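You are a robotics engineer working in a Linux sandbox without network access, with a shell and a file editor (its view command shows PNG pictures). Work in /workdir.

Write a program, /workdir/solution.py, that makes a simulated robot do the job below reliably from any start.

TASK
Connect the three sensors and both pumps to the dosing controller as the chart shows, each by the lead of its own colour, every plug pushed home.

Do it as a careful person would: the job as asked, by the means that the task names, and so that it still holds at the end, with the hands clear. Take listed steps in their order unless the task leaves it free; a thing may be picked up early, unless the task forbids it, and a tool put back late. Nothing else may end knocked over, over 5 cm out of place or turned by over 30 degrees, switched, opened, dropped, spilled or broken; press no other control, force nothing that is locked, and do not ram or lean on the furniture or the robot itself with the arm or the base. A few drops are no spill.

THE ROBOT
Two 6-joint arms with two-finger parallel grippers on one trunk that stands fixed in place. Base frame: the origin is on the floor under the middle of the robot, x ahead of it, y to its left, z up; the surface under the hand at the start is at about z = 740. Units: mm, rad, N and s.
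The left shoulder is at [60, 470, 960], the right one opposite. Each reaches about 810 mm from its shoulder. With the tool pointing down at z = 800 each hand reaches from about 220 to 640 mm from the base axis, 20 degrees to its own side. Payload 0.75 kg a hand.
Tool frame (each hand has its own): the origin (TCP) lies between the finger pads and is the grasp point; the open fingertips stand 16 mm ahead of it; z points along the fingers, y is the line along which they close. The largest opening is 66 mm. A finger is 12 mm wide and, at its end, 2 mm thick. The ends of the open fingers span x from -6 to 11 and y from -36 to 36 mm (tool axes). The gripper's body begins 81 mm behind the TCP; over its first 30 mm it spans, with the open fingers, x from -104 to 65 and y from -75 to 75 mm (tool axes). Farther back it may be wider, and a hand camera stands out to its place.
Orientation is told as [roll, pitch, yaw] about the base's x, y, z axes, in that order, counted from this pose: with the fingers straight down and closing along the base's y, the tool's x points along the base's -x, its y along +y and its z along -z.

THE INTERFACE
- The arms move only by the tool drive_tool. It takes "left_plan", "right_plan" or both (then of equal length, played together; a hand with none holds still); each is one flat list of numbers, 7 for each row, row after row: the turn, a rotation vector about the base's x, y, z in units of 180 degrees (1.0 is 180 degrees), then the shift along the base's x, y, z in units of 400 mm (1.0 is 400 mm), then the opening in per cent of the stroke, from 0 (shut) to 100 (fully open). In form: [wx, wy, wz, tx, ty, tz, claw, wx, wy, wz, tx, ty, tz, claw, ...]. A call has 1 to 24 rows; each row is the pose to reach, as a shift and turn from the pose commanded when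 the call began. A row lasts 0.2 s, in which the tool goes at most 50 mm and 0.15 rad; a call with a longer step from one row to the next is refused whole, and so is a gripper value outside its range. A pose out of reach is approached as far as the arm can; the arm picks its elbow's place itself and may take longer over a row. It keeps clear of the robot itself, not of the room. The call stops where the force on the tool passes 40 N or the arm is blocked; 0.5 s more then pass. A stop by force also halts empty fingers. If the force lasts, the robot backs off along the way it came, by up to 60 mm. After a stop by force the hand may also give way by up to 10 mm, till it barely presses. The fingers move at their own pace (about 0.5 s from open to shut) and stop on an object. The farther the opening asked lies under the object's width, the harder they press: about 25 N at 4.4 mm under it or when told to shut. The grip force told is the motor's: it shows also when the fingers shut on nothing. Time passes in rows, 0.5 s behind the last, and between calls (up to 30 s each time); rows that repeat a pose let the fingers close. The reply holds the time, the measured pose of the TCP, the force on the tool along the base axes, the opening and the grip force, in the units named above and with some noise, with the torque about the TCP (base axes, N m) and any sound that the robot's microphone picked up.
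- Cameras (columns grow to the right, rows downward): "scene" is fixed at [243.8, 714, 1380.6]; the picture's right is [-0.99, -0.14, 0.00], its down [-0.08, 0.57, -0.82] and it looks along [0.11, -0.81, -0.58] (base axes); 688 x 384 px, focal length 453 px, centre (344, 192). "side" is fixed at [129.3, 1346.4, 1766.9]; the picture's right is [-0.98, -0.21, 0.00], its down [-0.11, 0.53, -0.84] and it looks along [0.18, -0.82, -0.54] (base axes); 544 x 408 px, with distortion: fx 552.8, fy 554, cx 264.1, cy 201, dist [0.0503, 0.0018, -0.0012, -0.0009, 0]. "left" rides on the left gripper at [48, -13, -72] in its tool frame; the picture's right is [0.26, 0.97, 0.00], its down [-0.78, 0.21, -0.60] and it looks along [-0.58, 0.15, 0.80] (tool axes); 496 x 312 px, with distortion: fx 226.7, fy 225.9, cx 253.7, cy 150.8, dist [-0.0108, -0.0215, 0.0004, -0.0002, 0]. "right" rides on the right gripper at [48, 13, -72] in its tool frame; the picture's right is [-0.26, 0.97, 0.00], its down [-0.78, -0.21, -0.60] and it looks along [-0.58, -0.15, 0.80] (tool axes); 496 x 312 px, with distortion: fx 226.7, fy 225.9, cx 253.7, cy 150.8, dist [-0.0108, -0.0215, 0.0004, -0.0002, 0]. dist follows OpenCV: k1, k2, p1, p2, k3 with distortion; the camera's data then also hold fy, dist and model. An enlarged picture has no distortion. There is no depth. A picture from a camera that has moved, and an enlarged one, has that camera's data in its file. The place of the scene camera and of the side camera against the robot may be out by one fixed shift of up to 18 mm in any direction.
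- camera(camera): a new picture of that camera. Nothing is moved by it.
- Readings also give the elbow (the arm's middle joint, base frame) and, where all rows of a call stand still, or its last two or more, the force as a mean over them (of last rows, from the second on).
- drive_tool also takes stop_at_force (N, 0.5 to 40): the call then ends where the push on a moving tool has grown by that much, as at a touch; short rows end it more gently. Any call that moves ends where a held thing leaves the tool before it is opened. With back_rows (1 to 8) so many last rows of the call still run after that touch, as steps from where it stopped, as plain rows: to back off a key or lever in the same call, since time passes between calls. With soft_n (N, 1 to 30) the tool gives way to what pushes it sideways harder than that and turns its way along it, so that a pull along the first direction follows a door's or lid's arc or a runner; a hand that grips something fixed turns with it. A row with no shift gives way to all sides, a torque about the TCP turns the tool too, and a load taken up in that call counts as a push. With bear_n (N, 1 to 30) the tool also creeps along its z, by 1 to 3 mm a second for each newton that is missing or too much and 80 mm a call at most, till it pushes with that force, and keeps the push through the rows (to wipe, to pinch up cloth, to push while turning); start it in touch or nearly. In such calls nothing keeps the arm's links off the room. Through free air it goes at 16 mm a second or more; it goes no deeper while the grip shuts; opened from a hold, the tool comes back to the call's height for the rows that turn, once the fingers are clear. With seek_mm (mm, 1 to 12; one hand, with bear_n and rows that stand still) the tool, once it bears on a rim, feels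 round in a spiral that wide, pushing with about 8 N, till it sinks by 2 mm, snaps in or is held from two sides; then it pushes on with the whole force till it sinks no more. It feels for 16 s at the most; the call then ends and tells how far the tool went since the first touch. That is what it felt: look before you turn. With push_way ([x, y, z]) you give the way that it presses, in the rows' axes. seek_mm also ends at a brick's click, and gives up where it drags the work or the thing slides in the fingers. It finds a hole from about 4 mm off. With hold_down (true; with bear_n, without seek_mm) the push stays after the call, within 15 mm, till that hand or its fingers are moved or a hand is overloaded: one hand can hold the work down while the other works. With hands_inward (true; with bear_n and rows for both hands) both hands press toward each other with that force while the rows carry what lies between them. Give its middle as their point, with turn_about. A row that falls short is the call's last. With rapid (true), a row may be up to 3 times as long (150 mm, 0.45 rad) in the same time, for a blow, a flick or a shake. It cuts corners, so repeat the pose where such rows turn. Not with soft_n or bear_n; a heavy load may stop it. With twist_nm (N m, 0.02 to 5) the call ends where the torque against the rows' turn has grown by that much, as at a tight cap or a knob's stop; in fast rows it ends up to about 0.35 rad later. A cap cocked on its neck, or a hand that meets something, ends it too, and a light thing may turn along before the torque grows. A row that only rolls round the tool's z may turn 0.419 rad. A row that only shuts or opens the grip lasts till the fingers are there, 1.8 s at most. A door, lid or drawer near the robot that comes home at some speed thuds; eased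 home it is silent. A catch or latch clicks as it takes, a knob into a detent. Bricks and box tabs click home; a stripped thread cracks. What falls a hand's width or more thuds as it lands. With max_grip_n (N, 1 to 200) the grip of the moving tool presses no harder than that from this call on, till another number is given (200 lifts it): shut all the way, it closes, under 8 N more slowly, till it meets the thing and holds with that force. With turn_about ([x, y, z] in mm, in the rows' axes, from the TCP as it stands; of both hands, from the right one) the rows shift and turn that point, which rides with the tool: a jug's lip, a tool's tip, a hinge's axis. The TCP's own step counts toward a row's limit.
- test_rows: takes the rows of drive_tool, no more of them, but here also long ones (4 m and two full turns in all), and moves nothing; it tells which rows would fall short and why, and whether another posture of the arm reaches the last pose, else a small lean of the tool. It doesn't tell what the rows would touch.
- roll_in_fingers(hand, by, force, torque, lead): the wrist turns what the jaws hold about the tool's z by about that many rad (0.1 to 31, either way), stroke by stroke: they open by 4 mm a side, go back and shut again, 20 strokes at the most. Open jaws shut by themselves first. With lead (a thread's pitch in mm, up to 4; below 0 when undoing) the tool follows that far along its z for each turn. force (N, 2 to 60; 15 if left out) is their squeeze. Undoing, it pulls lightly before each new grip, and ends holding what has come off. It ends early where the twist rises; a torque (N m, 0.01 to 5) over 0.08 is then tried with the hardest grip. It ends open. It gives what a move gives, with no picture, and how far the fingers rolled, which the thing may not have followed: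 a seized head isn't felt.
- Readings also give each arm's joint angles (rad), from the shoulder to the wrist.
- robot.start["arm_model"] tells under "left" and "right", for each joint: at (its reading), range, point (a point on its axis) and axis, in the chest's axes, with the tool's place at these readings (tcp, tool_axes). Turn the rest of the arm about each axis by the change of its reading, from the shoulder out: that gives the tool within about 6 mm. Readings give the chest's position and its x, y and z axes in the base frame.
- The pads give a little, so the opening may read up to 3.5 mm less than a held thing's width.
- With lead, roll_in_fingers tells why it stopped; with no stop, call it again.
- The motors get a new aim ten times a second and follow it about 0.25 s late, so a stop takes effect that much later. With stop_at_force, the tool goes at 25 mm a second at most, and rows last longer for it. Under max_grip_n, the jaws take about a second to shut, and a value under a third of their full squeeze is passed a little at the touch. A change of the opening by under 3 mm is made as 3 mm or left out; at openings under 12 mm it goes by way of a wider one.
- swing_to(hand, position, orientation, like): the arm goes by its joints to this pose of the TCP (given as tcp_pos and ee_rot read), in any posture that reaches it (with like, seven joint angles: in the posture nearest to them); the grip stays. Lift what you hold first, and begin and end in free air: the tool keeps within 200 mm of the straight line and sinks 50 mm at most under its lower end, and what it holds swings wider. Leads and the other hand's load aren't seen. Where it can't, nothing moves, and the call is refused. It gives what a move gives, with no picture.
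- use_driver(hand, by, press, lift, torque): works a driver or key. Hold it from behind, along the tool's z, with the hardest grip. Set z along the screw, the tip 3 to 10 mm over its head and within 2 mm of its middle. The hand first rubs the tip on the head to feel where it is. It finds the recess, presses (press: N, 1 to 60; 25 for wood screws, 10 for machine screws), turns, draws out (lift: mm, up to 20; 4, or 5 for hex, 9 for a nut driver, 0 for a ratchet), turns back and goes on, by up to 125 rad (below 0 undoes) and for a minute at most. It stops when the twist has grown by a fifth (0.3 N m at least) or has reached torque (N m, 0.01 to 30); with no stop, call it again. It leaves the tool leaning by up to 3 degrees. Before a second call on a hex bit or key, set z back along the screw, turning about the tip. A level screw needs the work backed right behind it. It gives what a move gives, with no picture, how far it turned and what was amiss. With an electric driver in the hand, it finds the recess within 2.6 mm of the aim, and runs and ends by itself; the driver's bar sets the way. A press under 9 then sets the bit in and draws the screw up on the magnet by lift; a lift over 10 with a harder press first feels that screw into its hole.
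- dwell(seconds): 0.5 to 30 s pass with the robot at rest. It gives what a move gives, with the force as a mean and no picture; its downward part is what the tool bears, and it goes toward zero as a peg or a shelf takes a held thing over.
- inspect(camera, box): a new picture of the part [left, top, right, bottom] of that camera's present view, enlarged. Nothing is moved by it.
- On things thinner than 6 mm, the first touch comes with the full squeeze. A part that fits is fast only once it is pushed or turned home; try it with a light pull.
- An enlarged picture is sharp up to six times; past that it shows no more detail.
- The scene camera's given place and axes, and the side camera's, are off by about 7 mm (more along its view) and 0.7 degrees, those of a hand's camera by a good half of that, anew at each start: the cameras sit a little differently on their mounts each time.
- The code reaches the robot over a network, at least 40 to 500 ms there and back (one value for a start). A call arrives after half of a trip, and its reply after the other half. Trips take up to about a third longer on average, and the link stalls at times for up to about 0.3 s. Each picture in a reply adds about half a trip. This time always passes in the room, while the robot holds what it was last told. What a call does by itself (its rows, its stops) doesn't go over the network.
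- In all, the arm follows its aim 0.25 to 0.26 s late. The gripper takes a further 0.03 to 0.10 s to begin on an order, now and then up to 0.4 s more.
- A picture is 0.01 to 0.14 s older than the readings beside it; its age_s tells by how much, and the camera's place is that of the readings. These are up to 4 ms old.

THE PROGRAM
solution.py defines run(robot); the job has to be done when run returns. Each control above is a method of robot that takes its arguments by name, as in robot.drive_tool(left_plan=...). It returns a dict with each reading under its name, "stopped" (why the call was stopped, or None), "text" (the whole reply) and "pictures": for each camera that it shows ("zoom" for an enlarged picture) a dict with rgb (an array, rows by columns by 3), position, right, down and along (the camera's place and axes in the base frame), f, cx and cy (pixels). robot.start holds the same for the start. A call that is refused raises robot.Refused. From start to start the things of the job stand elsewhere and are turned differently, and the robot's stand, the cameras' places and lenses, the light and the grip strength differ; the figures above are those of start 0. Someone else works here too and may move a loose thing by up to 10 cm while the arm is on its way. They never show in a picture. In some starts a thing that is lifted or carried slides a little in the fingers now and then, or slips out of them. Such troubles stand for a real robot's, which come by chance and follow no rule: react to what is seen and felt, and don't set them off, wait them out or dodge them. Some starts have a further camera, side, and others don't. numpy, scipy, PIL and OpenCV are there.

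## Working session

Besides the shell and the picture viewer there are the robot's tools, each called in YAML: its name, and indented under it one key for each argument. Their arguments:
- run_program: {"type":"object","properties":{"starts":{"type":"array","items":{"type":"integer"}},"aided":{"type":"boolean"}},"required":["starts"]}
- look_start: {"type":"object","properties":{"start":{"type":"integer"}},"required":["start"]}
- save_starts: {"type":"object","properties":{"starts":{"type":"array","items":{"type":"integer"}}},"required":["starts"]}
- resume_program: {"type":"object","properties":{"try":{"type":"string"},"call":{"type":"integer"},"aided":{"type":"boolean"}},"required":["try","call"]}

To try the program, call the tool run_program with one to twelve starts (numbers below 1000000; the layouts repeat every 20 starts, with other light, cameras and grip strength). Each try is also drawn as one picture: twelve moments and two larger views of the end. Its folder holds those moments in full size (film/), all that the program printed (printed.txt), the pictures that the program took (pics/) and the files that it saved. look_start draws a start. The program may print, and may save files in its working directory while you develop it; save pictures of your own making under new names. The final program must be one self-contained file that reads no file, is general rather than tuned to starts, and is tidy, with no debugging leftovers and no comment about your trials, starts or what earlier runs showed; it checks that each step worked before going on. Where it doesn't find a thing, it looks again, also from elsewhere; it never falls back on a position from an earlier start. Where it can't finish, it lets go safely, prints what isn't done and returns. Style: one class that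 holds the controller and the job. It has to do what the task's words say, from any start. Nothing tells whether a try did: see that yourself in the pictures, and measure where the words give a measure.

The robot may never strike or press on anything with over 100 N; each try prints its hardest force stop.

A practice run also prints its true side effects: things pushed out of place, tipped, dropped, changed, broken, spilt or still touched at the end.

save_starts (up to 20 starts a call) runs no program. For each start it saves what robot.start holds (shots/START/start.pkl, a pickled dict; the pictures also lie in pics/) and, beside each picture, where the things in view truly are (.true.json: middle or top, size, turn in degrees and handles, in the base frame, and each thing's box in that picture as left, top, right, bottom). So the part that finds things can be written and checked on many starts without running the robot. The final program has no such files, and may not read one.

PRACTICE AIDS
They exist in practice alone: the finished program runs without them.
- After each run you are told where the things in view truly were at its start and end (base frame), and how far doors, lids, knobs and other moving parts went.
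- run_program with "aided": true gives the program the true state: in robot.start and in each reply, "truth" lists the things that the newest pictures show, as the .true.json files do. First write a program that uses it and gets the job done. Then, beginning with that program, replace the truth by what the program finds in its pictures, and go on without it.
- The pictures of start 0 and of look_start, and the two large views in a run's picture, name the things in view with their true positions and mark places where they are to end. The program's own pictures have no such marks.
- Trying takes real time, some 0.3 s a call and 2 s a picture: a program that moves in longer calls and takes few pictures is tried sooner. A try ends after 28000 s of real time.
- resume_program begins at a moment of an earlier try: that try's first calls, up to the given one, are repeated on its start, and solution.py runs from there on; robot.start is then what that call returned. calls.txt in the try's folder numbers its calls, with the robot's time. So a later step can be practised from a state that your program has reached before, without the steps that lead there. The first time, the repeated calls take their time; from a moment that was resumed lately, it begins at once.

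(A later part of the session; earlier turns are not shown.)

View /workdir/runs/064_start9004/film.png

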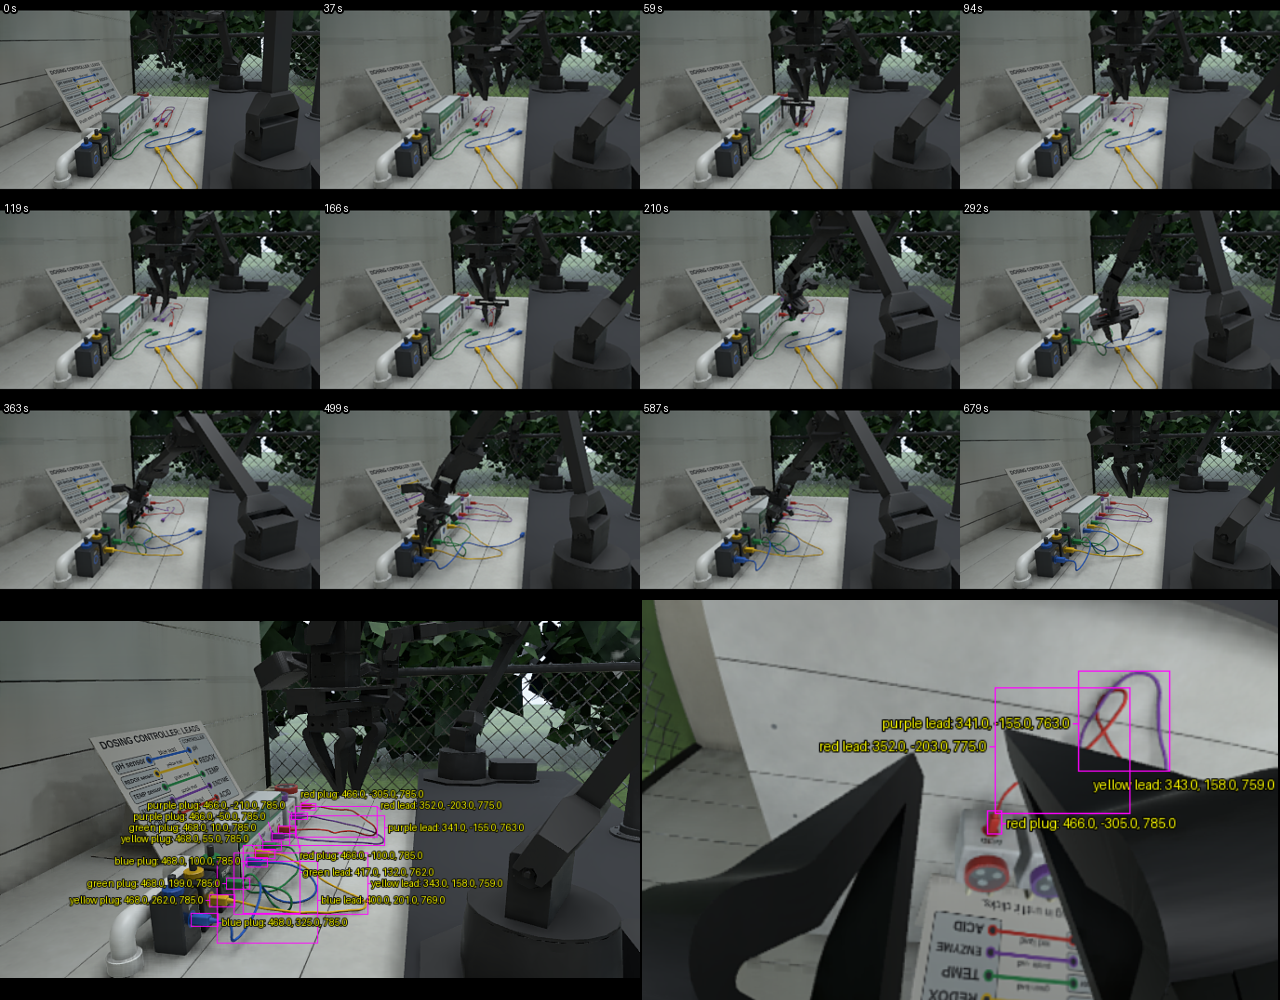

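```bash
cd /workdir && for d in runs/064_*; do echo "$d: $(cat $d/printed.txt | tr '\n' '|')"; done; md5sum solution.py; ls runs/064_start9004
```

```text
runs/064_start9000: all ten plugs are home|
runs/064_start9001: all ten plugs are home|
runs/064_start9002: all ten plugs are home|
runs/064_start9003: all ten plugs are home|
runs/064_start9004: connect: the fingers hold 0.0 mm, not a plug|all ten plugs are home|
runs/064_start9005: all ten plugs are home|
runs/064_start9006: all ten plugs are home|
runs/064_start9007: all ten plugs are home|
runs/064_start9008: all ten plugs are home|
runs/064_start9009: all ten plugs are home|
8e183930e5b2ddc9b59ca67435f73a00  solution.py
calls.txt
film
film.png
pics
printed.txt
solution.py
```

run_program:
  starts: [9010,9011,9012,9013,9014,9015,9016,9017,9018,9019]

```text
start 9010: the program ran to its end; ended at 495 s after 382 calls; force stops 0; side effects: none; picture: runs/065_start9010/film.png
truly, at the start (base frame, mm): blue lead middle [303.0, 260.0, 743.0]; blue plug middle [246.0, 132.0, 747.0], turned 100.0 degrees; blue plug middle [279.0, 123.0, 747.0], turned -104.0 degrees; yellow lead middle [318.0, 164.0, 744.0]; yellow plug middle [321.0, 21.0, 747.0], turned 134.0 degrees; yellow plug middle [361.0, 36.0, 747.0], turned -50.0 degrees; green lead middle [491.0, 244.0, 743.0]; green plug middle [434.0, 124.0, 747.0], turned -123.0 degrees; green plug middle [468.0, 104.0, 747.0], turned 84.0 degrees; purple lead middle [270.0, -246.0, 743.0]; purple plug middle [325.0, -120.0, 747.0], turned -61.0 degrees; purple plug middle [359.0, -141.0, 747.0], turned -55.0 degrees; red lead middle [500.0, -148.0, 743.0]; red plug middle [450.0, -33.0, 747.0], turned 177.0 degrees; red plug middle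 [482.0, -10.0, 747.0], turned 103.0 degrees
truly, at the end (base frame, mm): blue lead middle [431.0, 224.0, 763.0]; blue plug middle [518.0, 100.0, 785.0], turned 102.0 degrees; blue plug middle [518.0, 325.0, 785.0], turned -90.0 degrees; yellow lead middle [450.0, 182.0, 765.0]; yellow plug middle [518.0, 55.0, 785.0], turned 90.0 degrees; yellow plug middle [518.0, 262.0, 785.0], turned -12.0 degrees; green lead middle [440.0, 154.0, 774.0]; green plug middle [518.0, 10.0, 785.0], turned 90.0 degrees; green plug middle [518.0, 199.0, 785.0], turned 103.0 degrees; purple lead middle [387.0, -127.0, 762.0]; purple plug middle [516.0, -50.0, 785.0], turned 92.0 degrees; purple plug middle [516.0, -210.0, 785.0], turned -55.0 degrees; red lead middle [468.0, -220.0, 759.0]; red plug middle [516.0, -100.0, 785.0], turned 94.0 degrees; red plug middle [516.0, -305.0, 785.0], turned -66.0 degrees
all ten plugs are home

start 9011: the program ran to its end; ended at 607 s after 398 calls; force stops 2, the hardest at 40 N; side effects: none; picture: runs/065_start9011/film.png
truly, at the start (base frame, mm): blue lead middle [277.0, 37.0, 743.0]; blue plug middle [247.0, -99.0, 747.0], turned -121.0 degrees; blue plug middle [287.0, -102.0, 747.0], turned -92.0 degrees; yellow lead middle [400.0, 38.0, 744.0]; yellow plug middle [337.0, -83.0, 747.0], turned 82.0 degrees; yellow plug middle [375.0, -96.0, 747.0], turned 44.0 degrees; green lead middle [377.0, 130.0, 743.0]; green plug middle [366.0, -9.0, 747.0], turned 95.0 degrees; green plug middle [406.0, -7.0, 747.0], turned -85.0 degrees; purple lead middle [290.0, -321.0, 743.0]; purple plug middle [249.0, -190.0, 747.0], turned -23.0 degrees; purple plug middle [288.0, -183.0, 747.0], turned -15.0 degrees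; red lead middle [429.0, -363.0, 743.0]; red plug middle [400.0, -234.0, 747.0], turned 114.0 degrees; red plug middle [439.0, -224.0, 747.0], turned 92.0 degrees
truly, at the end (base frame, mm): blue lead middle [344.0, 103.0, 761.0]; blue plug middle [468.0, 0.0, 785.0], turned -89.0 degrees; blue plug middle [468.0, 225.0, 785.0], turned 47.0 degrees; yellow lead middle [399.0, 77.0, 767.0]; yellow plug middle [468.0, -45.0, 785.0], turned 90.0 degrees; yellow plug middle [468.0, 162.0, 785.0], turned -61.0 degrees; green lead middle [354.0, 34.0, 764.0]; green plug middle [468.0, -90.0, 785.0], turned -86.0 degrees; green plug middle [468.0, 99.0, 785.0], turned -110.0 degrees; purple lead middle [337.0, -231.0, 762.0]; purple plug middle [466.0, -150.0, 785.0], turned -83.0 degrees; purple plug middle [466.0, -310.0, 785.0], turned -92.0 degrees; red lead middle [420.0, -299.0, 757.0]; red plug middle [466.0, -200.0, 785.0], turned 70.0 degrees; red plug middle [466.0, -405.0, 786.0], turned -97.0 degrees
all ten plugs are home

start 9012: the program ran to its end; ended at 612 s after 404 calls; force stops 1, the hardest at 40 N; side effects: none; picture: runs/065_start9012/film.png
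truly, at the start (base frame, mm): blue lead middle [311.0, 144.0, 743.0]; blue plug middle [266.0, 12.0, 747.0], turned -126.0 degrees; blue plug middle [305.0, 4.0, 747.0], turned -118.0 degrees; yellow lead middle [336.0, 255.0, 744.0]; yellow plug middle [350.0, 118.0, 747.0], turned -78.0 degrees; yellow plug middle [387.0, 125.0, 747.0], turned 7.0 degrees; green lead middle [388.0, 155.0, 744.0]; green plug middle [419.0, 20.0, 747.0], turned 33.0 degrees; green plug middle [457.0, 33.0, 747.0], turned 18.0 degrees; purple lead middle [315.0, -228.0, 743.0]; purple plug middle [318.0, -91.0, 747.0], turned 82.0 degrees; purple plug middle [357.0, -96.0, 747.0], turned -102.0 degrees; red lead middle [360.0, -190.0, 743.0]; red plug middle [413.0, -64.0, 747.0], turned 9.0 degrees; red plug middle [447.0, -84.0, 747.0], turned -2.0 degrees
truly, at the end (base frame, mm): blue lead middle [403.0, 213.0, 759.0]; blue plug middle [518.0, 100.0, 785.0], turned -59.0 degrees; blue plug middle [518.0, 325.0, 785.0], turned 32.0 degrees; yellow lead middle [392.0, 157.0, 761.0]; yellow plug middle [518.0, 55.0, 785.0], turned 89.0 degrees; yellow plug middle [518.0, 262.0, 785.0], turned 94.0 degrees; green lead middle [396.0, 130.0, 761.0]; green plug middle [518.0, 10.0, 785.0], turned 90.0 degrees; green plug middle [518.0, 199.0, 785.0], turned 117.0 degrees; purple lead middle [387.0, -134.0, 761.0]; purple plug middle [516.0, -50.0, 785.0], turned 94.0 degrees; purple plug middle [516.0, -210.0, 785.0], turned -111.0 degrees; red lead middle [391.0, -202.0, 763.0]; red plug middle [516.0, -100.0, 785.0], turned -134.0 degrees; red plug middle [516.0, -305.0, 785.0], turned -71.0 degrees
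all ten plugs are home

start 9013: the program ran to its end; ended at 533 s after 412 calls; force stops 0; side effects: none; picture: runs/065_start9013/film.png
truly, at the start (base frame, mm): blue lead middle [217.0, 21.0, 744.0]; blue plug middle [185.0, -118.0, 747.0], turned 48.0 degrees; blue plug middle [225.0, -114.0, 747.0], turned -49.0 degrees; yellow lead middle [249.0, 47.0, 743.0]; yellow plug middle [302.0, -79.0, 747.0], turned -56.0 degrees; yellow plug middle [338.0, -63.0, 747.0], turned 90.0 degrees; green lead middle [442.0, 146.0, 743.0]; green plug middle [390.0, 23.0, 747.0], turned -128.0 degrees; green plug middle [426.0, 5.0, 747.0], turned 83.0 degrees; purple lead middle [355.0, -374.0, 744.0]; purple plug middle [292.0, -253.0, 747.0], turned -69.0 degrees; purple plug middle [328.0, -238.0, 747.0], turned 154.0 degrees; red lead middle [363.0, -259.0, 744.0]; red plug middle [398.0, -125.0, 747.0], turned -4.0 degrees; red plug middle [435.0, -142.0, 747.0], turned -108.0 degrees
truly, at the end (base frame, mm): blue lead middle [355.0, 101.0, 765.0]; blue plug middle [468.0, 0.0, 785.0], turned 89.0 degrees; blue plug middle [468.0, 225.0, 785.0], turned 98.0 degrees; yellow lead middle [396.0, 94.0, 773.0]; yellow plug middle [468.0, -45.0, 785.0], turned -91.0 degrees; yellow plug middle [468.0, 162.0, 785.0], turned -119.0 degrees; green lead middle [343.0, 24.0, 764.0]; green plug middle [468.0, -90.0, 785.0], turned 90.0 degrees; green plug middle [468.0, 99.0, 785.0], turned -91.0 degrees; purple lead middle [337.0, -234.0, 760.0]; purple plug middle [466.0, -150.0, 785.0], turned -139.0 degrees; purple plug middle [466.0, -310.0, 785.0], turned -92.0 degrees; red lead middle [344.0, -312.0, 760.0]; red plug middle [466.0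, -200.0, 785.0], turned -151.0 degrees; red plug middle [466.0, -405.0, 785.0], turned -99.0 degrees
all ten plugs are home

start 9014: the program ran to its end; ended at 523 s after 409 calls; force stops 0; side effects: none; picture: runs/065_start9014/film.png
truly, at the start (base frame, mm): blue lead middle [287.0, 157.0, 744.0]; blue plug middle [206.0, 39.0, 747.0], turned -39.0 degrees; blue plug middle [243.0, 27.0, 747.0], turned -118.0 degrees; yellow lead middle [293.0, 141.0, 744.0]; yellow plug middle [290.0, 2.0, 747.0], turned 86.0 degrees; yellow plug middle [330.0, 7.0, 747.0], turned -63.0 degrees; green lead middle [389.0, 97.0, 743.0]; green plug middle [381.0, -42.0, 747.0], turned -97.0 degrees; green plug middle [421.0, -39.0, 747.0], turned -79.0 degrees; purple lead middle [359.0, -263.0, 743.0]; purple plug middle [265.0, -164.0, 747.0], turned 146.0 degrees; purple plug middle [297.0, -140.0, 747.0], turned 75.0 degrees; red lead middle [323.0, -308.0, 744.0]; red plug middle [349.0, -175.0, 747.0], turned -109.0 degrees; red plug middle [387.0, -185.0, 747.0], turned -113.0 degrees
truly, at the end (base frame, mm): blue lead middle [388.0, 172.0, 769.0]; blue plug middle [468.0, 50.0, 785.0], turned 88.0 degrees; blue plug middle [468.0, 275.0, 785.0], turned -89.0 degrees; yellow lead middle [391.0, 131.0, 777.0]; yellow plug middle [468.0, 5.0, 785.0], turned 89.0 degrees; yellow plug middle [468.0, 212.0, 785.0], turned 72.0 degrees; green lead middle [390.0, 109.0, 773.0]; green plug middle [468.0, -40.0, 785.0], turned 90.0 degrees; green plug middle [468.0, 149.0, 785.0], turned -99.0 degrees; purple lead middle [338.0, -181.0, 762.0]; purple plug middle [466.0, -100.0, 785.0], turned -88.0 degrees; purple plug middle [466.0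, -260.0, 785.0], turned -65.0 degrees; red lead middle [343.0, -259.0, 760.0]; red plug middle [466.0, -150.0, 785.0], turned -118.0 degrees; red plug middle [466.0, -355.0, 785.0], turned -90.0 degrees
all ten plugs are home

start 9015: the program ran to its end; ended at 650 s after 433 calls; force stops 0; side effects: none; picture: runs/065_start9015/film.png
truly, at the start (base frame, mm): blue lead middle [342.0, 59.0, 746.0]; blue plug middle [252.0, -43.0, 747.0], turned -131.0 degrees; blue plug middle [284.0, -66.0, 747.0], turned 62.0 degrees; yellow lead middle [298.0, 180.0, 743.0]; yellow plug middle [301.0, 41.0, 747.0], turned -166.0 degrees; yellow plug middle [341.0, 47.0, 747.0], turned -51.0 degrees; green lead middle [498.0, 176.0, 743.0]; green plug middle [447.0, 57.0, 747.0], turned -108.0 degrees; green plug middle [480.0, 35.0, 747.0], turned 88.0 degrees; purple lead middle [354.0, -258.0, 743.0]; purple plug middle [330.0, -123.0, 747.0], turned -31.0 degrees; purple plug middle [370.0, -122.0, 747.0], turned -22.0 degrees; red lead middle [414.0, -168.0, 743.0]; red plug middle [384.0, -32.0, 747.0], turned 94.0 degrees; red plug middle [424.0, -36.0, 747.0], turned 71.0 degrees
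truly, at the end (base frame, mm): blue lead middle [460.0, 221.0, 770.0]; blue plug middle [518.0, 100.0, 785.0], turned 11.0 degrees; blue plug middle [518.0, 325.0, 785.0], turned 0.0 degrees; yellow lead middle [394.0, 153.0, 760.0]; yellow plug middle [518.0, 55.0, 785.0], turned 90.0 degrees; yellow plug middle [518.0, 262.0, 785.0], turned 109.0 degrees; green lead middle [395.0, 97.0, 763.0]; green plug middle [518.0, 10.0, 785.0], turned 90.0 degrees; green plug middle [518.0, 199.0, 785.0], turned 155.0 degrees; purple lead middle [387.0, -130.0, 761.0]; purple plug middle [516.0, -50.0, 785.0], turned 88.0 degrees; purple plug middle [516.0, -210.0, 785.0], turned -21.0 degrees; red lead middle [454.0, -228.0, 766.0]; red plug middle [515.0, -100.0, 786.0], turned 101.0 degrees; red plug middle [516.0, -305.0, 785.0], turned -37.0 degrees
all ten plugs are home

start 9016: the program ran to its end; ended at 646 s after 406 calls; force stops 0; side effects: none; picture: runs/065_start9016/film.png
truly, at the start (base frame, mm): blue lead middle [294.0, 245.0, 743.0]; blue plug middle [204.0, 138.0, 747.0], turned -148.0 degrees; blue plug middle [238.0, 117.0, 747.0], turned -119.0 degrees; yellow lead middle [369.0, 136.0, 743.0]; yellow plug middle [356.0, -2.0, 747.0], turned 101.0 degrees; yellow plug middle [396.0, 1.0, 747.0], turned 92.0 degrees; green lead middle [411.0, 275.0, 743.0]; green plug middle [383.0, 144.0, 747.0], turned 82.0 degrees; green plug middle [422.0, 134.0, 747.0], turned 93.0 degrees; purple lead middle [235.0, -115.0, 743.0]; purple plug middle [256.0, 21.0, 747.0], turned -50.0 degrees; purple plug middle [294.0, 9.0, 747.0], turned -41.0 degrees; red lead middle [367.0, -286.0, 743.0]; red plug middle [407.0, -154.0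, 747.0], turned -118.0 degrees; red plug middle [443.0, -171.0, 747.0], turned -125.0 degrees
truly, at the end (base frame, mm): blue lead middle [389.0, 230.0, 780.0]; blue plug middle [468.0, 100.0, 785.0], turned -96.0 degrees; blue plug middle [468.0, 325.0, 785.0], turned -90.0 degrees; yellow lead middle [350.0, 177.0, 757.0]; yellow plug middle [468.0, 55.0, 785.0], turned -96.0 degrees; yellow plug middle [468.0, 262.0, 785.0], turned 120.0 degrees; green lead middle [346.0, 118.0, 761.0]; green plug middle [468.0, 10.0, 785.0], turned 90.0 degrees; green plug middle [468.0, 199.0, 785.0], turned -99.0 degrees; purple lead middle [337.0, -132.0, 763.0]; purple plug middle [466.0, -50.0, 785.0], turned 99.0 degrees; purple plug middle [466.0, -210.0, 785.0], turned 73.0 degrees; red lead middle [343.0, -211.0, 759.0]; red plug middle [466.0, -100.0, 785.0], turned 80.0 degrees; red plug middle [466.0, -305.0, 785.0], turned 158.0 degrees
all ten plugs are home

start 9017: the program ran to its end; ended at 580 s after 434 calls; force stops 1, the hardest at 40 N; side effects: none; picture: runs/065_start9017/film.png
truly, at the start (base frame, mm): blue lead middle [236.0, 158.0, 743.0]; blue plug middle [204.0, 23.0, 747.0], turned -122.0 degrees; blue plug middle [244.0, 19.0, 747.0], turned -93.0 degrees; yellow lead middle [401.0, 144.0, 744.0]; yellow plug middle [295.0, 49.0, 747.0], turned 99.0 degrees; yellow plug middle [329.0, 29.0, 747.0], turned -166.0 degrees; green lead middle [423.0, 183.0, 744.0]; green plug middle [400.0, 44.0, 747.0], turned -87.0 degrees; green plug middle [442.0, 45.0, 747.0], turned 123.0 degrees; purple lead middle [359.0, -301.0, 743.0]; purple plug middle [296.0, -179.0, 747.0], turned -14.0 degrees; purple plug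 middle [334.0, -166.0, 747.0], turned -5.0 degrees; red lead middle [460.0, -173.0, 780.0]; red plug middle [393.0, -74.0, 747.0], turned 17.0 degrees; red plug middle [426.0, -52.0, 747.0], turned 63.0 degrees
truly, at the end (base frame, mm): blue lead middle [344.0, 213.0, 763.0]; blue plug middle [468.0, 100.0, 785.0], turned 46.0 degrees; blue plug middle [468.0, 325.0, 785.0], turned 65.0 degrees; yellow lead middle [359.0, 168.0, 762.0]; yellow plug middle [468.0, 55.0, 785.0], turned -96.0 degrees; yellow plug middle [468.0, 262.0, 785.0], turned 52.0 degrees; green lead middle [393.0, 137.0, 771.0]; green plug middle [468.0, 10.0, 785.0], turned 90.0 degrees; green plug middle [468.0, 199.0, 785.0], turned -104.0 degrees; purple lead middle [348.0, -165.0, 758.0]; purple plug middle [466.0, -50.0, 785.0], turned -88.0 degrees; purple plug middle [466.0, -210.0, 785.0], turned -120.0 degrees; red lead middle [383.0, -228.0, 772.0]; red plug middle [466.0, -100.0, 786.0], turned -171.0 degrees; red plug middle [466.0, -305.0, 785.0], turned 114.0 degrees
all ten plugs are home

start 9018: the program ran to its end; ended at 685 s after 430 calls; force stops 1, the hardest at 40 N; side effects: none; picture: runs/065_start9018/film.png
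truly, at the start (base frame, mm): blue lead middle [372.0, 262.0, 744.0]; blue plug middle [294.0, 147.0, 747.0], turned -151.0 degrees; blue plug middle [330.0, 129.0, 747.0], turned -112.0 degrees; yellow lead middle [312.0, 145.0, 745.0]; yellow plug middle [303.0, 7.0, 747.0], turned 103.0 degrees; yellow plug middle [343.0, 12.0, 747.0], turned 86.0 degrees; green lead middle [407.0, 140.0, 743.0]; green plug middle [413.0, 0.0, 747.0], turned -5.0 degrees; green plug middle [452.0, 8.0, 747.0], turned -91.0 degrees; purple lead middle [278.0, -309.0, 743.0]; purple plug middle [317.0, -177.0, 747.0], turned -57.0 degrees; purple plug middle [353.0, -194.0, 747.0], turned -48.0 degrees; red lead middle [508.0, -331.0, 743.0]; red plug middle [467.0, -212.0, 747.0], turned 160.0 degrees; red plug middle [502.0, -191.0, 747.0], turned 97.0 degrees
truly, at the end (base frame, mm): blue lead middle [400.0, 160.0, 766.0]; blue plug middle [518.0, 50.0, 785.0], turned 84.0 degrees; blue plug middle [518.0, 275.0, 785.0], turned -112.0 degrees; yellow lead middle [391.0, 118.0, 763.0]; yellow plug middle [518.0, 5.0, 785.0], turned 90.0 degrees; yellow plug middle [518.0, 212.0, 785.0], turned 170.0 degrees; green lead middle [392.0, 54.0, 760.0]; green plug middle [518.0, -39.0, 785.0], turned 89.0 degrees; green plug middle [518.0, 149.0, 785.0], turned -99.0 degrees; purple lead middle [387.0, -186.0, 761.0]; purple plug middle [515.0, -100.0, 786.0], turned -171.0 degrees; purple plug middle [516.0, -260.0, 785.0], turned 7.0 degrees; red lead middle [394.0, -236.0, 764.0]; red plug middle [516.0, -150.0, 785.0], turned 167.0 degrees; red plug middle [516.0, -355.0, 785.0], turned -95.0 degrees
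all ten plugs are home

start 9019: the program ran to its end; ended at 1736 s after 1007 calls; force stops 7, the hardest at 40 N; side effects: none; picture: runs/065_start9019/film.png
truly, at the start (base frame, mm): blue lead middle [303.0, 308.0, 743.0]; blue plug middle [282.0, 170.0, 747.0], turned -117.0 degrees; blue plug middle [322.0, 170.0, 747.0], turned -88.0 degrees; yellow lead middle [405.0, 217.0, 743.0]; yellow plug middle [355.0, 96.0, 747.0], turned -82.0 degrees; yellow plug middle [389.0, 76.0, 747.0], turned 74.0 degrees; green lead middle [458.0, 312.0, 743.0]; green plug middle [438.0, 174.0, 747.0], turned -102.0 degrees; green plug middle [478.0, 174.0, 747.0], turned -83.0 degrees; purple lead middle [416.0, -8.0, 743.0]; purple plug middle [459.0, 96.0, 747.0], turned 25.0 degrees; purple plug middle [499.0, 98.0, 747.0], turned 17.0 degrees; red lead middle [497.0, -107.0, 743.0]; red plug middle [460.0, 25.0, 747.0], turned 168.0 degrees; red plug middle [500.0, 31.0, 747.0], turned -134.0 degrees
truly, at the end (base frame, mm): blue lead middle [393.0, 264.0, 762.0]; blue plug middle [518.0, 150.0, 785.0], turned 74.0 degrees; blue plug middle [518.0, 375.0, 785.0], turned -89.0 degrees; yellow lead middle [401.0, 208.0, 766.0]; yellow plug middle [518.0, 105.0, 785.0], turned -37.0 degrees; yellow plug middle [518.0, 312.0, 785.0], turned 71.0 degrees; green lead middle [390.0, 158.0, 760.0]; green plug middle [518.0, 60.0, 785.0], turned 89.0 degrees; green plug middle [518.0, 249.0, 785.0], turned -130.0 degrees; purple lead middle [399.0, -192.0, 757.0]; purple plug middle [466.0, -99.0, 753.0], turned -70.0 degrees; purple plug middle [516.0, -160.0, 785.0], turned -65.0 degrees; red lead middle [429.0, -176.0, 778.0]; red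 plug middle [516.0, -50.0, 785.0], turned 91.0 degrees; red plug middle [516.0, -255.0, 785.0], turned 90.0 degrees
connect: the plug has turned too far in the fingers
connect: the plug has turned too far in the fingers
put back: there is no place to lay the plug down
connect: the plug can't be made out between the fingers
connect: the plug is no longer where it was
connect: the plug is no longer where it was
tug: the cord can't be gripped
connect: the plug is no longer where it was
connect: the plug is no longer where it was
tug: stopped in row 7 (right hand): the held thing left the tool; the commanded pose is now the measured one
not done: the purple lead is not home in the controller
```

View /workdir/runs/065_start9019/film.png

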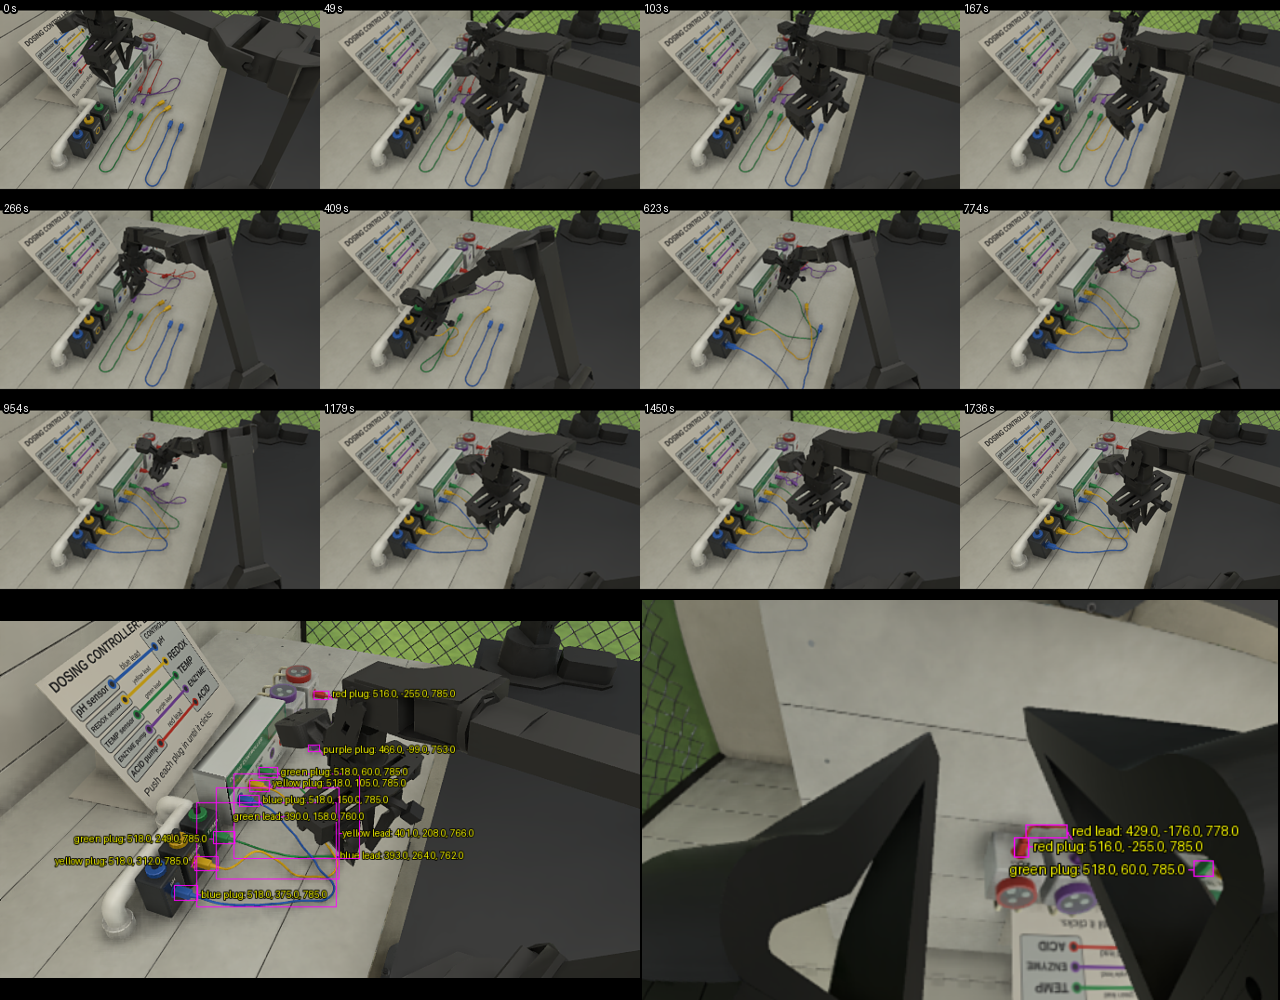

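```bash
cd /workdir && wc -l src/*.py && cat src/c_job.py | sed -n 1,420p
```

```text
  623 src/a_head.py
  323 src/b_core.py
  830 src/c_job.py
 1776 total

    def travel(self, arm, tool, stride=35.0):
        """Goes to a pose, with the other arm out of the way."""
        for other in self.arms.values():
            if other is not arm:
                self.park(other)
        arm.working = True
        self.go_round(arm, tool, stride)

    def go_round(self, arm, tool, stride):
        """Goes to a pose, by way of higher poses if the straight way is too near to things."""
        start, points = self.true_tool(arm), self.outline(arm, arm.opening)
        enough = min(15, self.clearance(start, points) - 2, self.clearance(tool, points) - 2)
        routes = []
        for lift in (0, 30, 60, 100, 140):
            height = min(start[2, 3], tool[2, 3]) + lift
            via = [self.stepped_back(arm, end, height) for end in (start, tool)] if lift else []
            postures = [arm.joints] + [backward(arm, waypoint) for waypoint in via + [tool]]
            if any(joints is None for joints in postures):
                continue
            gap = min(self.clearance(row, points) for first, last in zip(postures, postures[1:])
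                      for row in self.path_between(arm, first, last, 20))
            routes.append((gap, -lift, via))
            if gap >= enough:
                break
        if not routes or max(routes)[0] < enough - 8:
            raise RuntimeError("there is no clear way to a pose")
        self.move(arm, tool, stride, max(routes)[2], may_spin=True)

    def stepped_back(self, arm, tool, height):
        """The pose raised to at least this height, drawn toward the open table and kept in reach."""
        lift = max(0, height - tool[2, 3])
        inward = np.clip(((STAND_FRONT + self.row()[0, 3]) / 2 - tool[0, 3]) / 300, -0.3, 0.3)
        tool = pose(lift * (Z + inward * X)) @ tool
        wrist = carried(tool, -Z * WRIST) - arm.points[1]
        return pose(-wrist * max(0, 1 - (FULL_STRETCH - 12) / np.linalg.norm(wrist))) @ tool

    def park(self, arm):
        """Takes an arm up and off to its own side."""
        if arm.working:
            self.go_round(arm, hand((250, 380 * arm.side, 1000), yaw=-25 * arm.side), 35.0)
            arm.working = False

    # ------------------------------------------------------------ judging poses

    @staticmethod
    def outline(arm, opening):
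        """The hand's points, with those of the plug that it holds."""
        if arm.held is None:
            return hand_points(opening)
        plug = carried(arm.held, np.outer((-24, 0, 14, 28), X))
        return np.vstack([hand_points(2 * HALF_WIDTH), np.c_[plug, (4, 8, 8, 3)]])

    def clearance(self, tool, points):
        """How far the hand keeps from the devices, the chart, the table, the stand and the plugged plugs."""
        if not self.row_found:
            return np.inf
        x, y, z = carried(inverse(self.row()) @ tool, points[:, :3]).T
        gaps = [np.max([-x, z - DEVICE_TOP, np.abs(y) - ROW_HALF_LENGTH], axis=0),
                np.maximum(CHART_BEHIND - x, z - CHART_TOP),
                z + SOCKET_HEIGHT + 12 * (points[:, 2] > -20),
                stand_gap(carried(tool, points[:, :3])) - 4]
        gaps += [np.linalg.norm([np.minimum(x + 45, 0), y - SOCKETS[key], z], axis=0) - 9
                 for key in self.plugged]
        return np.min(gaps - points[:, 3])

    def strain(self, arm, tool, points):
        """How awkward a pose is for the arm and how tight for the hand; infinite if it is not to be had."""
        stretch = np.linalg.norm(carried(tool, -Z * WRIST) - arm.points[1])
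        joints = backward(arm, tool) if stretch < FULL_STRETCH - 12 else None
        if joints is None or joints[4] < 0.2 or np.any(np.abs(joints - arm.middle) > arm.travel - JOINT_MARGIN):
            return np.inf
        gap = self.clearance(tool, points)
        if tool[0, 3] < STAND_FRONT + 150:
            as_sent = raised(forward(arm, joints - self.unknowns[arm.slots][:6]), -7)
            gap = min(gap, stand_gap(carried(as_sent, points[:, :3])).min() - KEEP_OFF)
        if gap < 1:
            return np.inf
        excess = (stretch - 520) / 35, (0.5 - joints[4]) / 0.2, (abs(joints[5]) - 2.5) / 0.25, (10 - gap) / 6
        return np.sum(np.maximum(0, excess) ** 2)

    @staticmethod
    def aimed(arm, point, distance, lean, tilt, yaw):
        """The pose from which the camera sees a point clear of the fingers."""
        tool = hand(lean=lean, tilt=tilt, yaw=yaw)
        sight = arm.mount[:3, 3] + distance * np.array([-0.33, 0.08 * arm.side, 0.94])
        return pose(point - carried(tool, sight)) @ tool

    @staticmethod
    def seated(socket, colour, roll, depth):
        """The pose of a plug whose tip is this deep in a socket."""
        return socket @ pose(X * (depth - HALF_LENGTH - PIN[colour]), roll=roll * DEG)

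    def best_roll(self, arm, key, held):
        """The easiest roll about the socket's axis for putting a held plug in: (cost, roll)."""
        socket, points, choices = self.socket(key), hand_points(30), []
        for roll in range(-40, 41, 10):
            home, before = (self.seated(socket, key[0], roll, depth) @ inverse(held)
                            for depth in (PIN[key[0]], -30))
            cost = self.strain(arm, home, points) + self.strain(arm, raised(before, 20), points) / 4
            choices.append((cost + (roll / 25) ** 2, roll))
        return min(choices)

    def go_to_see(self, point, distance, stances):
        """Goes to the easiest stance (cost, arm, tilt, yaw) that has a point in view; gives its arm."""
        choices = []
        for cost, arm, tilt, yaw in stances:
            tool = self.aimed(arm, point, distance, 0, tilt, yaw)
            cost += self.strain(arm, tool, hand_points(arm.opening)) + (not arm.working)
            choices.append((cost, arm, tool))
        cost, arm, tool = cheapest(choices)
        if cost == np.inf:
            return None
        self.travel(arm, tool)
        return arm

    # ------------------------------------------------------------ finding the devices

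    def calibrate(self, arm):
        """Finds the camera's place on the hand, the row of sockets, and the errors of the arm."""
        views = []
        for x, y, z in ((300, 200, 920), (280, 100, 940), (260, 300, 900), (320, 160, 980), (240, 180, 900)):
            self.travel(arm, hand((x, y * arm.side, z)))
            views.append(self.look_at(arm, (8, 0, 15), 2.0))
            if len(views) > 1 and self.calibrate_mount(arm, views):
                break
        for x, y, yaw in ((540, 60, -10), (480, -40, -30), (580, 200, 0), (460, 140, -20), (620, 20, -20)):
            if self.row_found:
                break
            place = (x, y * arm.side, TABLE + SOCKET_HEIGHT)
            self.travel(arm, self.aimed(arm, place, 320, 0, 30, yaw * arm.side))
            self.sight_rings(self.look_at(arm, (20, 0, 15), 1.2), rough=True)
        if not self.row_found:
            raise RuntimeError("the sockets were not found")
        sightings = 0
        for y, distance, lean, tilt, yaw in ((70, 230, 0, 32, -25), (240, 200, 15, 30, 15),
                                             (120, 190, -20, 22, -5), (40, 200, 10, 35, -45),
                                             (250, 250, 0, 25, -15), (180, 260, 0, 35, 0)):
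            tool = self.aimed(arm, carried(self.row(), Y * y * arm.side), distance, lean * arm.side, tilt,
                              yaw * arm.side + heading(self.row()) / DEG)
            if sightings < 4 and self.strain(arm, tool, hand_points(STROKE)) < np.inf:
                self.travel(arm, tool)
                sightings += bool(self.sight_rings(self.look_at(arm, (20, 0, 15), 1.2), rough=True))

    # ------------------------------------------------------------ finding the plugs

    def open_sockets(self, colour):
        return [key for key in SOCKETS if key[0] == colour and key not in self.plugged]

    @staticmethod
    def in_clear_view(view, points):
        """Whether points lie well within the picture, and clear of the fingers."""
        x, _, z = ((points - view.camera[:3, 3]) @ view.tool[:3, :3]).T
        return in_picture(view, project(view, points), 12) & (-x < 0.5 * z)

    def note_plugs(self, view):
        """Brings the list of loose plugs up to date with a view of the table."""
        cords, eye = cords_in(view), view.camera[:3, 3]
        for colour in HUE:
            seated = [carried(self.socket(key), -X * 16) for key in self.plugged if key[0] == colour]

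            def wanted(place):
                x, y, _ = carried(inverse(self.row()), place)
                sight = (place - eye) / np.linalg.norm(place - eye)
                return ((x < -4 or abs(y) > ROW_HALF_LENGTH) and np.linalg.norm(place - eye) < 480
                        and all(np.linalg.norm(np.cross(sight, plug - eye)) > 18 for plug in seated))

            count = len(self.open_sockets(colour))
            found = plugs_in(view, colour, wanted) if count else []
            for plug in found:
                plug.fresh = bool(self.in_clear_view(view, plug.pose[:3, 3]))
                note_room(view, cords, plug)
            kept = [plug for plug in self.loose if plug.colour == colour
                    and not self.in_clear_view(view, plug.pose[:3, 3])]
            for plug in found:
                twins = [old for old in kept if np.linalg.norm(old.pose[:3, 3] - plug.pose[:3, 3]) < 15]
                if plug.fresh or not any(old.fresh for old in twins):
                    kept = [old for old in kept if not any(old is twin for twin in twins)] + [plug]
            kept.sort(key=lambda plug: -plug.quality - 0.15 * plug.fresh)
            self.loose = [plug for plug in self.loose if plug.colour != colour] + kept[:count]
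        view.cords = cords
        self.table_views = [view] + self.table_views[:7]

    def overlook(self, place, yaw, distance, arms):
        """Looks down on a place on the table from the easiest pose that is turned about this way."""
        stances = [((turn / 90) ** 2 + (tilt + 10) / 30, arm, tilt, yaw / DEG + turn)
                   for arm in arms for turn in range(-180, 180, 20) for tilt in (-10, 5, 20)]
        arm = self.go_to_see(place, distance, stances)
        if arm:
            self.note_plugs(self.look(arm))

    def search(self, colours, thorough):
        """Looks over the table until the plugs of these colours, or at least one of them, are known."""
        missing = sum(len(self.open_sockets(colour)) for colour in colours)
        side = 1 if sum(SOCKETS[colour, "device"] for colour in colours) > 0 else -1
        x, y, _ = self.row()[:3, 3]
        places = [(x - 170, y + along * side, -90 * side) for along in (50, 170, -60, 290)]
        if thorough:
            places += [(x - back, y + along * side, 0) for back in (70, 200, 320) for along in (100, 330, -130)]
            places += [(x - 170, y + along * side, -90 * side) for along in (420, -200, -340)]
        for x, y, yaw in places:
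            if sum(plug.colour in colours for plug in self.loose) >= (1 if thorough else missing):
                return
            place = np.array([max(x, STAND_FRONT + 50), y, TABLE])
            self.overlook(place, (yaw + 55 * side * self.vain_searches) * DEG, 290 - 20 * self.vain_searches,
                          self.arms.values())
        self.vain_searches += thorough and not self.loose

    # ------------------------------------------------------------ choosing what to do next

    def socket_for(self, plug):
        """A free socket for a plug; of two plugs, each gets the one that leaves the lead uncrossed."""
        keys = sorted(self.open_sockets(plug.colour), key=SOCKETS.get)
        others = [other for other in self.loose if other.colour == plug.colour and other is not plug]
        if len(keys) == 1 or not others:
            return max(keys, key=lambda key: key[1] == "device")
        left = plug.pose[:3, 1] + others[0].pose[:3, 1]
        return keys[int(left @ (plug.pose[:3, 3] - others[0].pose[:3, 3]) > 0)]

    def plan_for(self, plug):
        """The best hand and grip for a plug; a grip that can't put it in may still serve to move it."""
        key, flat = self.socket_for(plug), pose(plug.pose[:3, 3], yaw=heading(plug.pose))
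        roll, pitch, _ = rotation_vector(flat[:3, :3].T @ plug.pose[:3, :3]) / DEG
        points = hand_points(plug.opening)
        best = Record(cost=np.inf, plug=plug, key=key, arm=None)
        for arm, tilt in itertools.product(self.arms.values(), (22, 17, 27, 12, 32, 2, -12)):
            cost, lean = min((self.strain(arm, flat @ grip_on_plug(lean, tilt, plug.shift), points)
                              + ((lean - roll / 2) / 12) ** 2, lean) for lean in range(-32, 33, 8))
            cost += min(((tilt + pitch - 22) / 12) ** 2, 3) + 0.5 * (not arm.working)
            cost += 2 * sum(self.failed_grips.count((key, arm.name, tilt + near)) for near in (-5, 0, 5))
            if cost < best.cost:
                held = inverse(grip_on_plug(0, tilt + pitch - 3, plug.shift + 3))
                cost += min(10, self.best_roll(arm, key, held)[0])
            if cost < best.cost:
                best = Record(cost=cost, plug=plug, key=key, arm=arm, lean=lean, tilt=tilt)
        return best

    def overhang(self, key, place):
        """From 0 to 1: how much a plug in this socket, with its cord, stands over a place on the table."""
        x, y, _ = carried(inverse(self.socket(key)), place[:3, 3])
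        return np.interp(-x, (70, 100), (1, 0)) * np.interp(abs(y), (45, 75), (1, 0))

    def choose(self):
        """The next plug: one that lies clear, shuts none in and hasn't given trouble.

        Those near the devices come first, and with them a lead that was just moved into the open.
        """
        def cost(plan):
            plug = plan.plug
            distance = -carried(inverse(self.row()), plug.pose[:3, 3])[0] * (plug.colour != self.last_moved)
            shut_in = sum(self.overhang(plan.key, other.pose) for other in self.loose
                          if other.colour != plug.colour)
            return (0.15 * min(plan.cost, 50) + 3 * plug.crowding + 5 * plug.covered + 4 * (1 - plug.quality)
                    + distance / 30 + 9 * shut_in + self.setbacks[plug.colour] ** 2 - 0.5 * plug.fresh
                    + 2 * bool(plan.arm and not plan.arm.working))

        self.loose = [plug for plug in self.loose if self.open_sockets(plug.colour)]
        for _ in range(12):
            if not self.loose:
                self.search([colour for colour in HUE if self.open_sockets(colour)], thorough=True)
            if not self.loose:
                break
            plan = min(map(self.plan_for, self.loose), key=cost)
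            plug = plan.plug
            if plug.fresh:
                return plan
            self.forget(plug)
            arms = [plan.arm] if plan.arm else self.arms.values()
            self.overlook(plug.pose[:3, 3], heading(plug.pose), 220, arms)
        raise RuntimeError("no loose plug was seen clearly")

    def forget(self, plug):
        self.loose = [other for other in self.loose if other is not plug]

    # ------------------------------------------------------------ picking a plug up

    @staticmethod
    def above(plan, height):
        """The pose of the planned grip, drawn back along the fingers' lean to this height."""
        flat = pose(plan.plug.pose[:3, 3], yaw=heading(plan.plug.pose))
        flat[2, 3] = max(flat[2, 3] - 0.5, TABLE + 5.5)
        lift = pose(rotation(X * plan.lean * DEG) @ Z * height)
        return flat @ lift @ grip_on_plug(plan.lean, plan.tilt, plan.plug.shift)

    def close_look(self, plan):
        """Goes to just above a plug and looks at it again; tells whether it still points the same way."""
        arm, plug = plan.arm, plan.plug
        arm.opening = 32
        self.travel(arm, self.above(plan, 48))
        view = self.look_at(arm, carried(inverse(self.true_tool(arm)), plug.pose[:3, 3]), 1.8)
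        found = plugs_in(view, plug.colour, lambda place: np.linalg.norm(place - plug.pose[:3, 3]) < 25)
        seen = min((seen for seen in found if seen.pose[:3, 0] @ plug.pose[:3, 0] > 0.9), default=None,
                   key=lambda seen: np.linalg.norm(seen.pose[:3, 3] - plug.pose[:3, 3]))
        if seen is None or seen.quality < 0.6:
            standing = standing_plug(view, plug)
            seen = standing if standing.quality > 0.75 else seen
        if seen is None:
            plug.fresh = False
            raise RuntimeError("the plug is no longer where it was")
        same_way = seen.pose[:3, 0] @ plug.pose[:3, 0] > 0.9
        plug.pose, plug.eye = seen.pose, seen.eye
        note_room(view, cords_in(view), plug)
        return same_way

    def pick(self, plan, picky):
        """Grips a plug and lifts it; if picky, it lets go and gives False where it catches another lead."""
        arm, plug = plan.arm, plan.plug
        arm.opening = plug.opening
        self.lower(arm, lambda height: self.above(plan, height))
        width = self.set_opening(arm, 0)
        if not NARROWEST_GRIP < width < WIDEST_GRIP:
            raise RuntimeError(f"the fingers hold {width} mm, not a plug")
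        held = squeezed(inverse(self.true_tool(arm)) @ plug.pose, width)
        gripped = self.look_at(arm, held[:3, 3], 3.0)
        if picky and other_lead_caught(gripped, plug.colour, held, width):
            self.release(arm)
            return False
        arm.held = held
        self.forget(plug)
        clear = self.above(plan, 25)
        self.move(arm, self.stepped_back(arm, clear, clear[2, 3] + 45), 12, via=[clear])
        lifted = self.look_at(arm, held[:3, 3], 3.0)
        if picky and other_lead_lifted((gripped, lifted), plug.colour, width):
            self.move(arm, self.above(plan, 2), 12, via=[clear])
            self.release(arm)
            self.loose.append(plug)
            return False
        self.measure_held(arm, plug.colour, lifted)
        self.snags[plug.colour] = 0
        return True

    def lower(self, arm, above):
        """Brings the open fingers down round a thing; `above` gives the pose at each height over it."""
        self.move(arm, above(30))
        self.servo(arm, above(16), 2.5, tries=3)
        self.unsettle()
        self.move(arm, above(7), 6)
        blocked = self.miss(arm, above(7))[2] < -5 and self.force(arm)[2] > 20
        for _ in range(0 if blocked else 2):
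            self.move(arm, above(0), 6)
            if self.force(arm)[2] > 11 or np.linalg.norm(self.miss(arm, above(0))) < 2:
                break
        short = np.linalg.norm(self.miss(arm, above(0)))
        if self.force(arm)[2] > 15:
            self.ease_off(arm)
        if short > 7:
            raise RuntimeError("something is in the way of the fingers")

    def unsettle(self):
        """Marks all loose plugs as possibly moved."""
        for plug in self.loose:
            plug.fresh = False

    def measure_held(self, arm, colour, view):
        """Finds how the plug sits between the fingers, where it may have slid and turned."""
        if self.width(arm) < NARROWEST_GRIP:
            raise RuntimeError("the plug has slipped out")
        guess = view.tool @ squeezed(arm.held, self.width(arm))
        roll_spread = 0.03 + askew(self.width(arm)) / 3
        plug, quality = fit_plug(view, colour, guess, (3, 1.2, 3, roll_spread, 0.12, 0.03))
        to_beat = quality + 0.08
        for x, z, pitch in grid((0, -6, 6), (0, -4), (0, -0.25, 0.25, -0.5, 0.5)):
            if quality > 0.68:
                break
            slid = guess @ pose((x, 0, z), pitch=pitch)
            other, agreement = fit_plug(view, colour, slid, (3, 1.2, 3, 0.15, 0.12, 0.03))
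            if agreement > max(quality, to_beat):
                plug, quality = other, agreement
        if quality < 0.45:
            raise RuntimeError("the plug can't be made out between the fingers")
        arm.held = inverse(view.tool) @ plug

    def cord_grips(self, view, plug):
        """The ways to grip a plug's cord where a view shows it bare."""
        points = hand_points(18)
        other_leads = view.cords * ~coloured(view.image, plug.colour, 0.2)
        for length, place in cord_behind(view, plug):
            beside = project(view, carried(place, grid((-8, 0, 8), (-12, -9, -6, 6, 9, 12), (0,))))
            around = project(view, carried(place, grid(range(-24, 13, 3), range(-21, 22, 3), (0,))))
            trouble = (20 * sampled(view.cords, beside[None]).mean()
                       + 20 * sampled(other_leads, around[None]).mean() + length / 40
                       + 6 * sum(self.overhang(key, place) for key in self.plugged)
                       + 2 * sum(np.linalg.norm(place[:3, 3] - tried) < 25 for tried in self.tugged_at))
            for arm, turn, lean in itertools.product(self.arms.values(), (0, np.pi), range(-16, 17, 8)):
                tool = raised(place, 2) @ pose(yaw=turn) @ grip_on_plug(lean, 0, 0)
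                cost = self.strain(arm, tool, points) + trouble + abs(lean) / 8 + (not arm.working)
                yield cost, arm, tool, place, length, view

    def best_cord_grip(self, plug):
        """Looks at a plug's cord, from further sides if need be, for the best way to grip it."""
        choices = [(np.inf,)]
        for behind, turn in ((55, 0), (30, 90), (30, -90), (130, 90), (130, -90)):
            place = carried(plug.pose, -X * behind)
            self.overlook(place, heading(plug.pose) + turn * DEG, 270, self.arms.values())
            choices += self.cord_grips(self.table_views[0], plug)
            if cheapest(choices)[0] < 8:
                break
        cost, *grip = cheapest(choices)
        if cost == np.inf:
            raise RuntimeError("the cord can't be gripped")
        return grip

    def tug(self, plug):
        """Draws a plug that is covered or hard to get at into the open by its cord."""
        self.snags[plug.colour] = 0
        self.tugs[plug.colour, len(self.open_sockets(plug.colour))] += 1
        arm, tool, place, length, view = self.best_cord_grip(plug)
        self.tugged_at.append(place[:3, 3])
        goal = self.tug_goal(arm, plug, tool, length)
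        arm.opening = 18
        self.travel(arm, raised(tool, 55))
        shift = cord_shift(view, self.look_at(arm, (0, 0, 50), 1.6), plug.colour, place)
        tool = pose(shift - Z * min(shift[2], 7)) @ tool
        self.lower(arm, lambda height: raised(tool, height))
        if not self.pinch_cord(arm):
            self.set_opening(arm, 18)
            tool = raised(tool, 22)
            self.servo(arm, tool, 2.5)
            if not self.pinch_cord(arm):
                raise RuntimeError("the fingers missed the cord")
```

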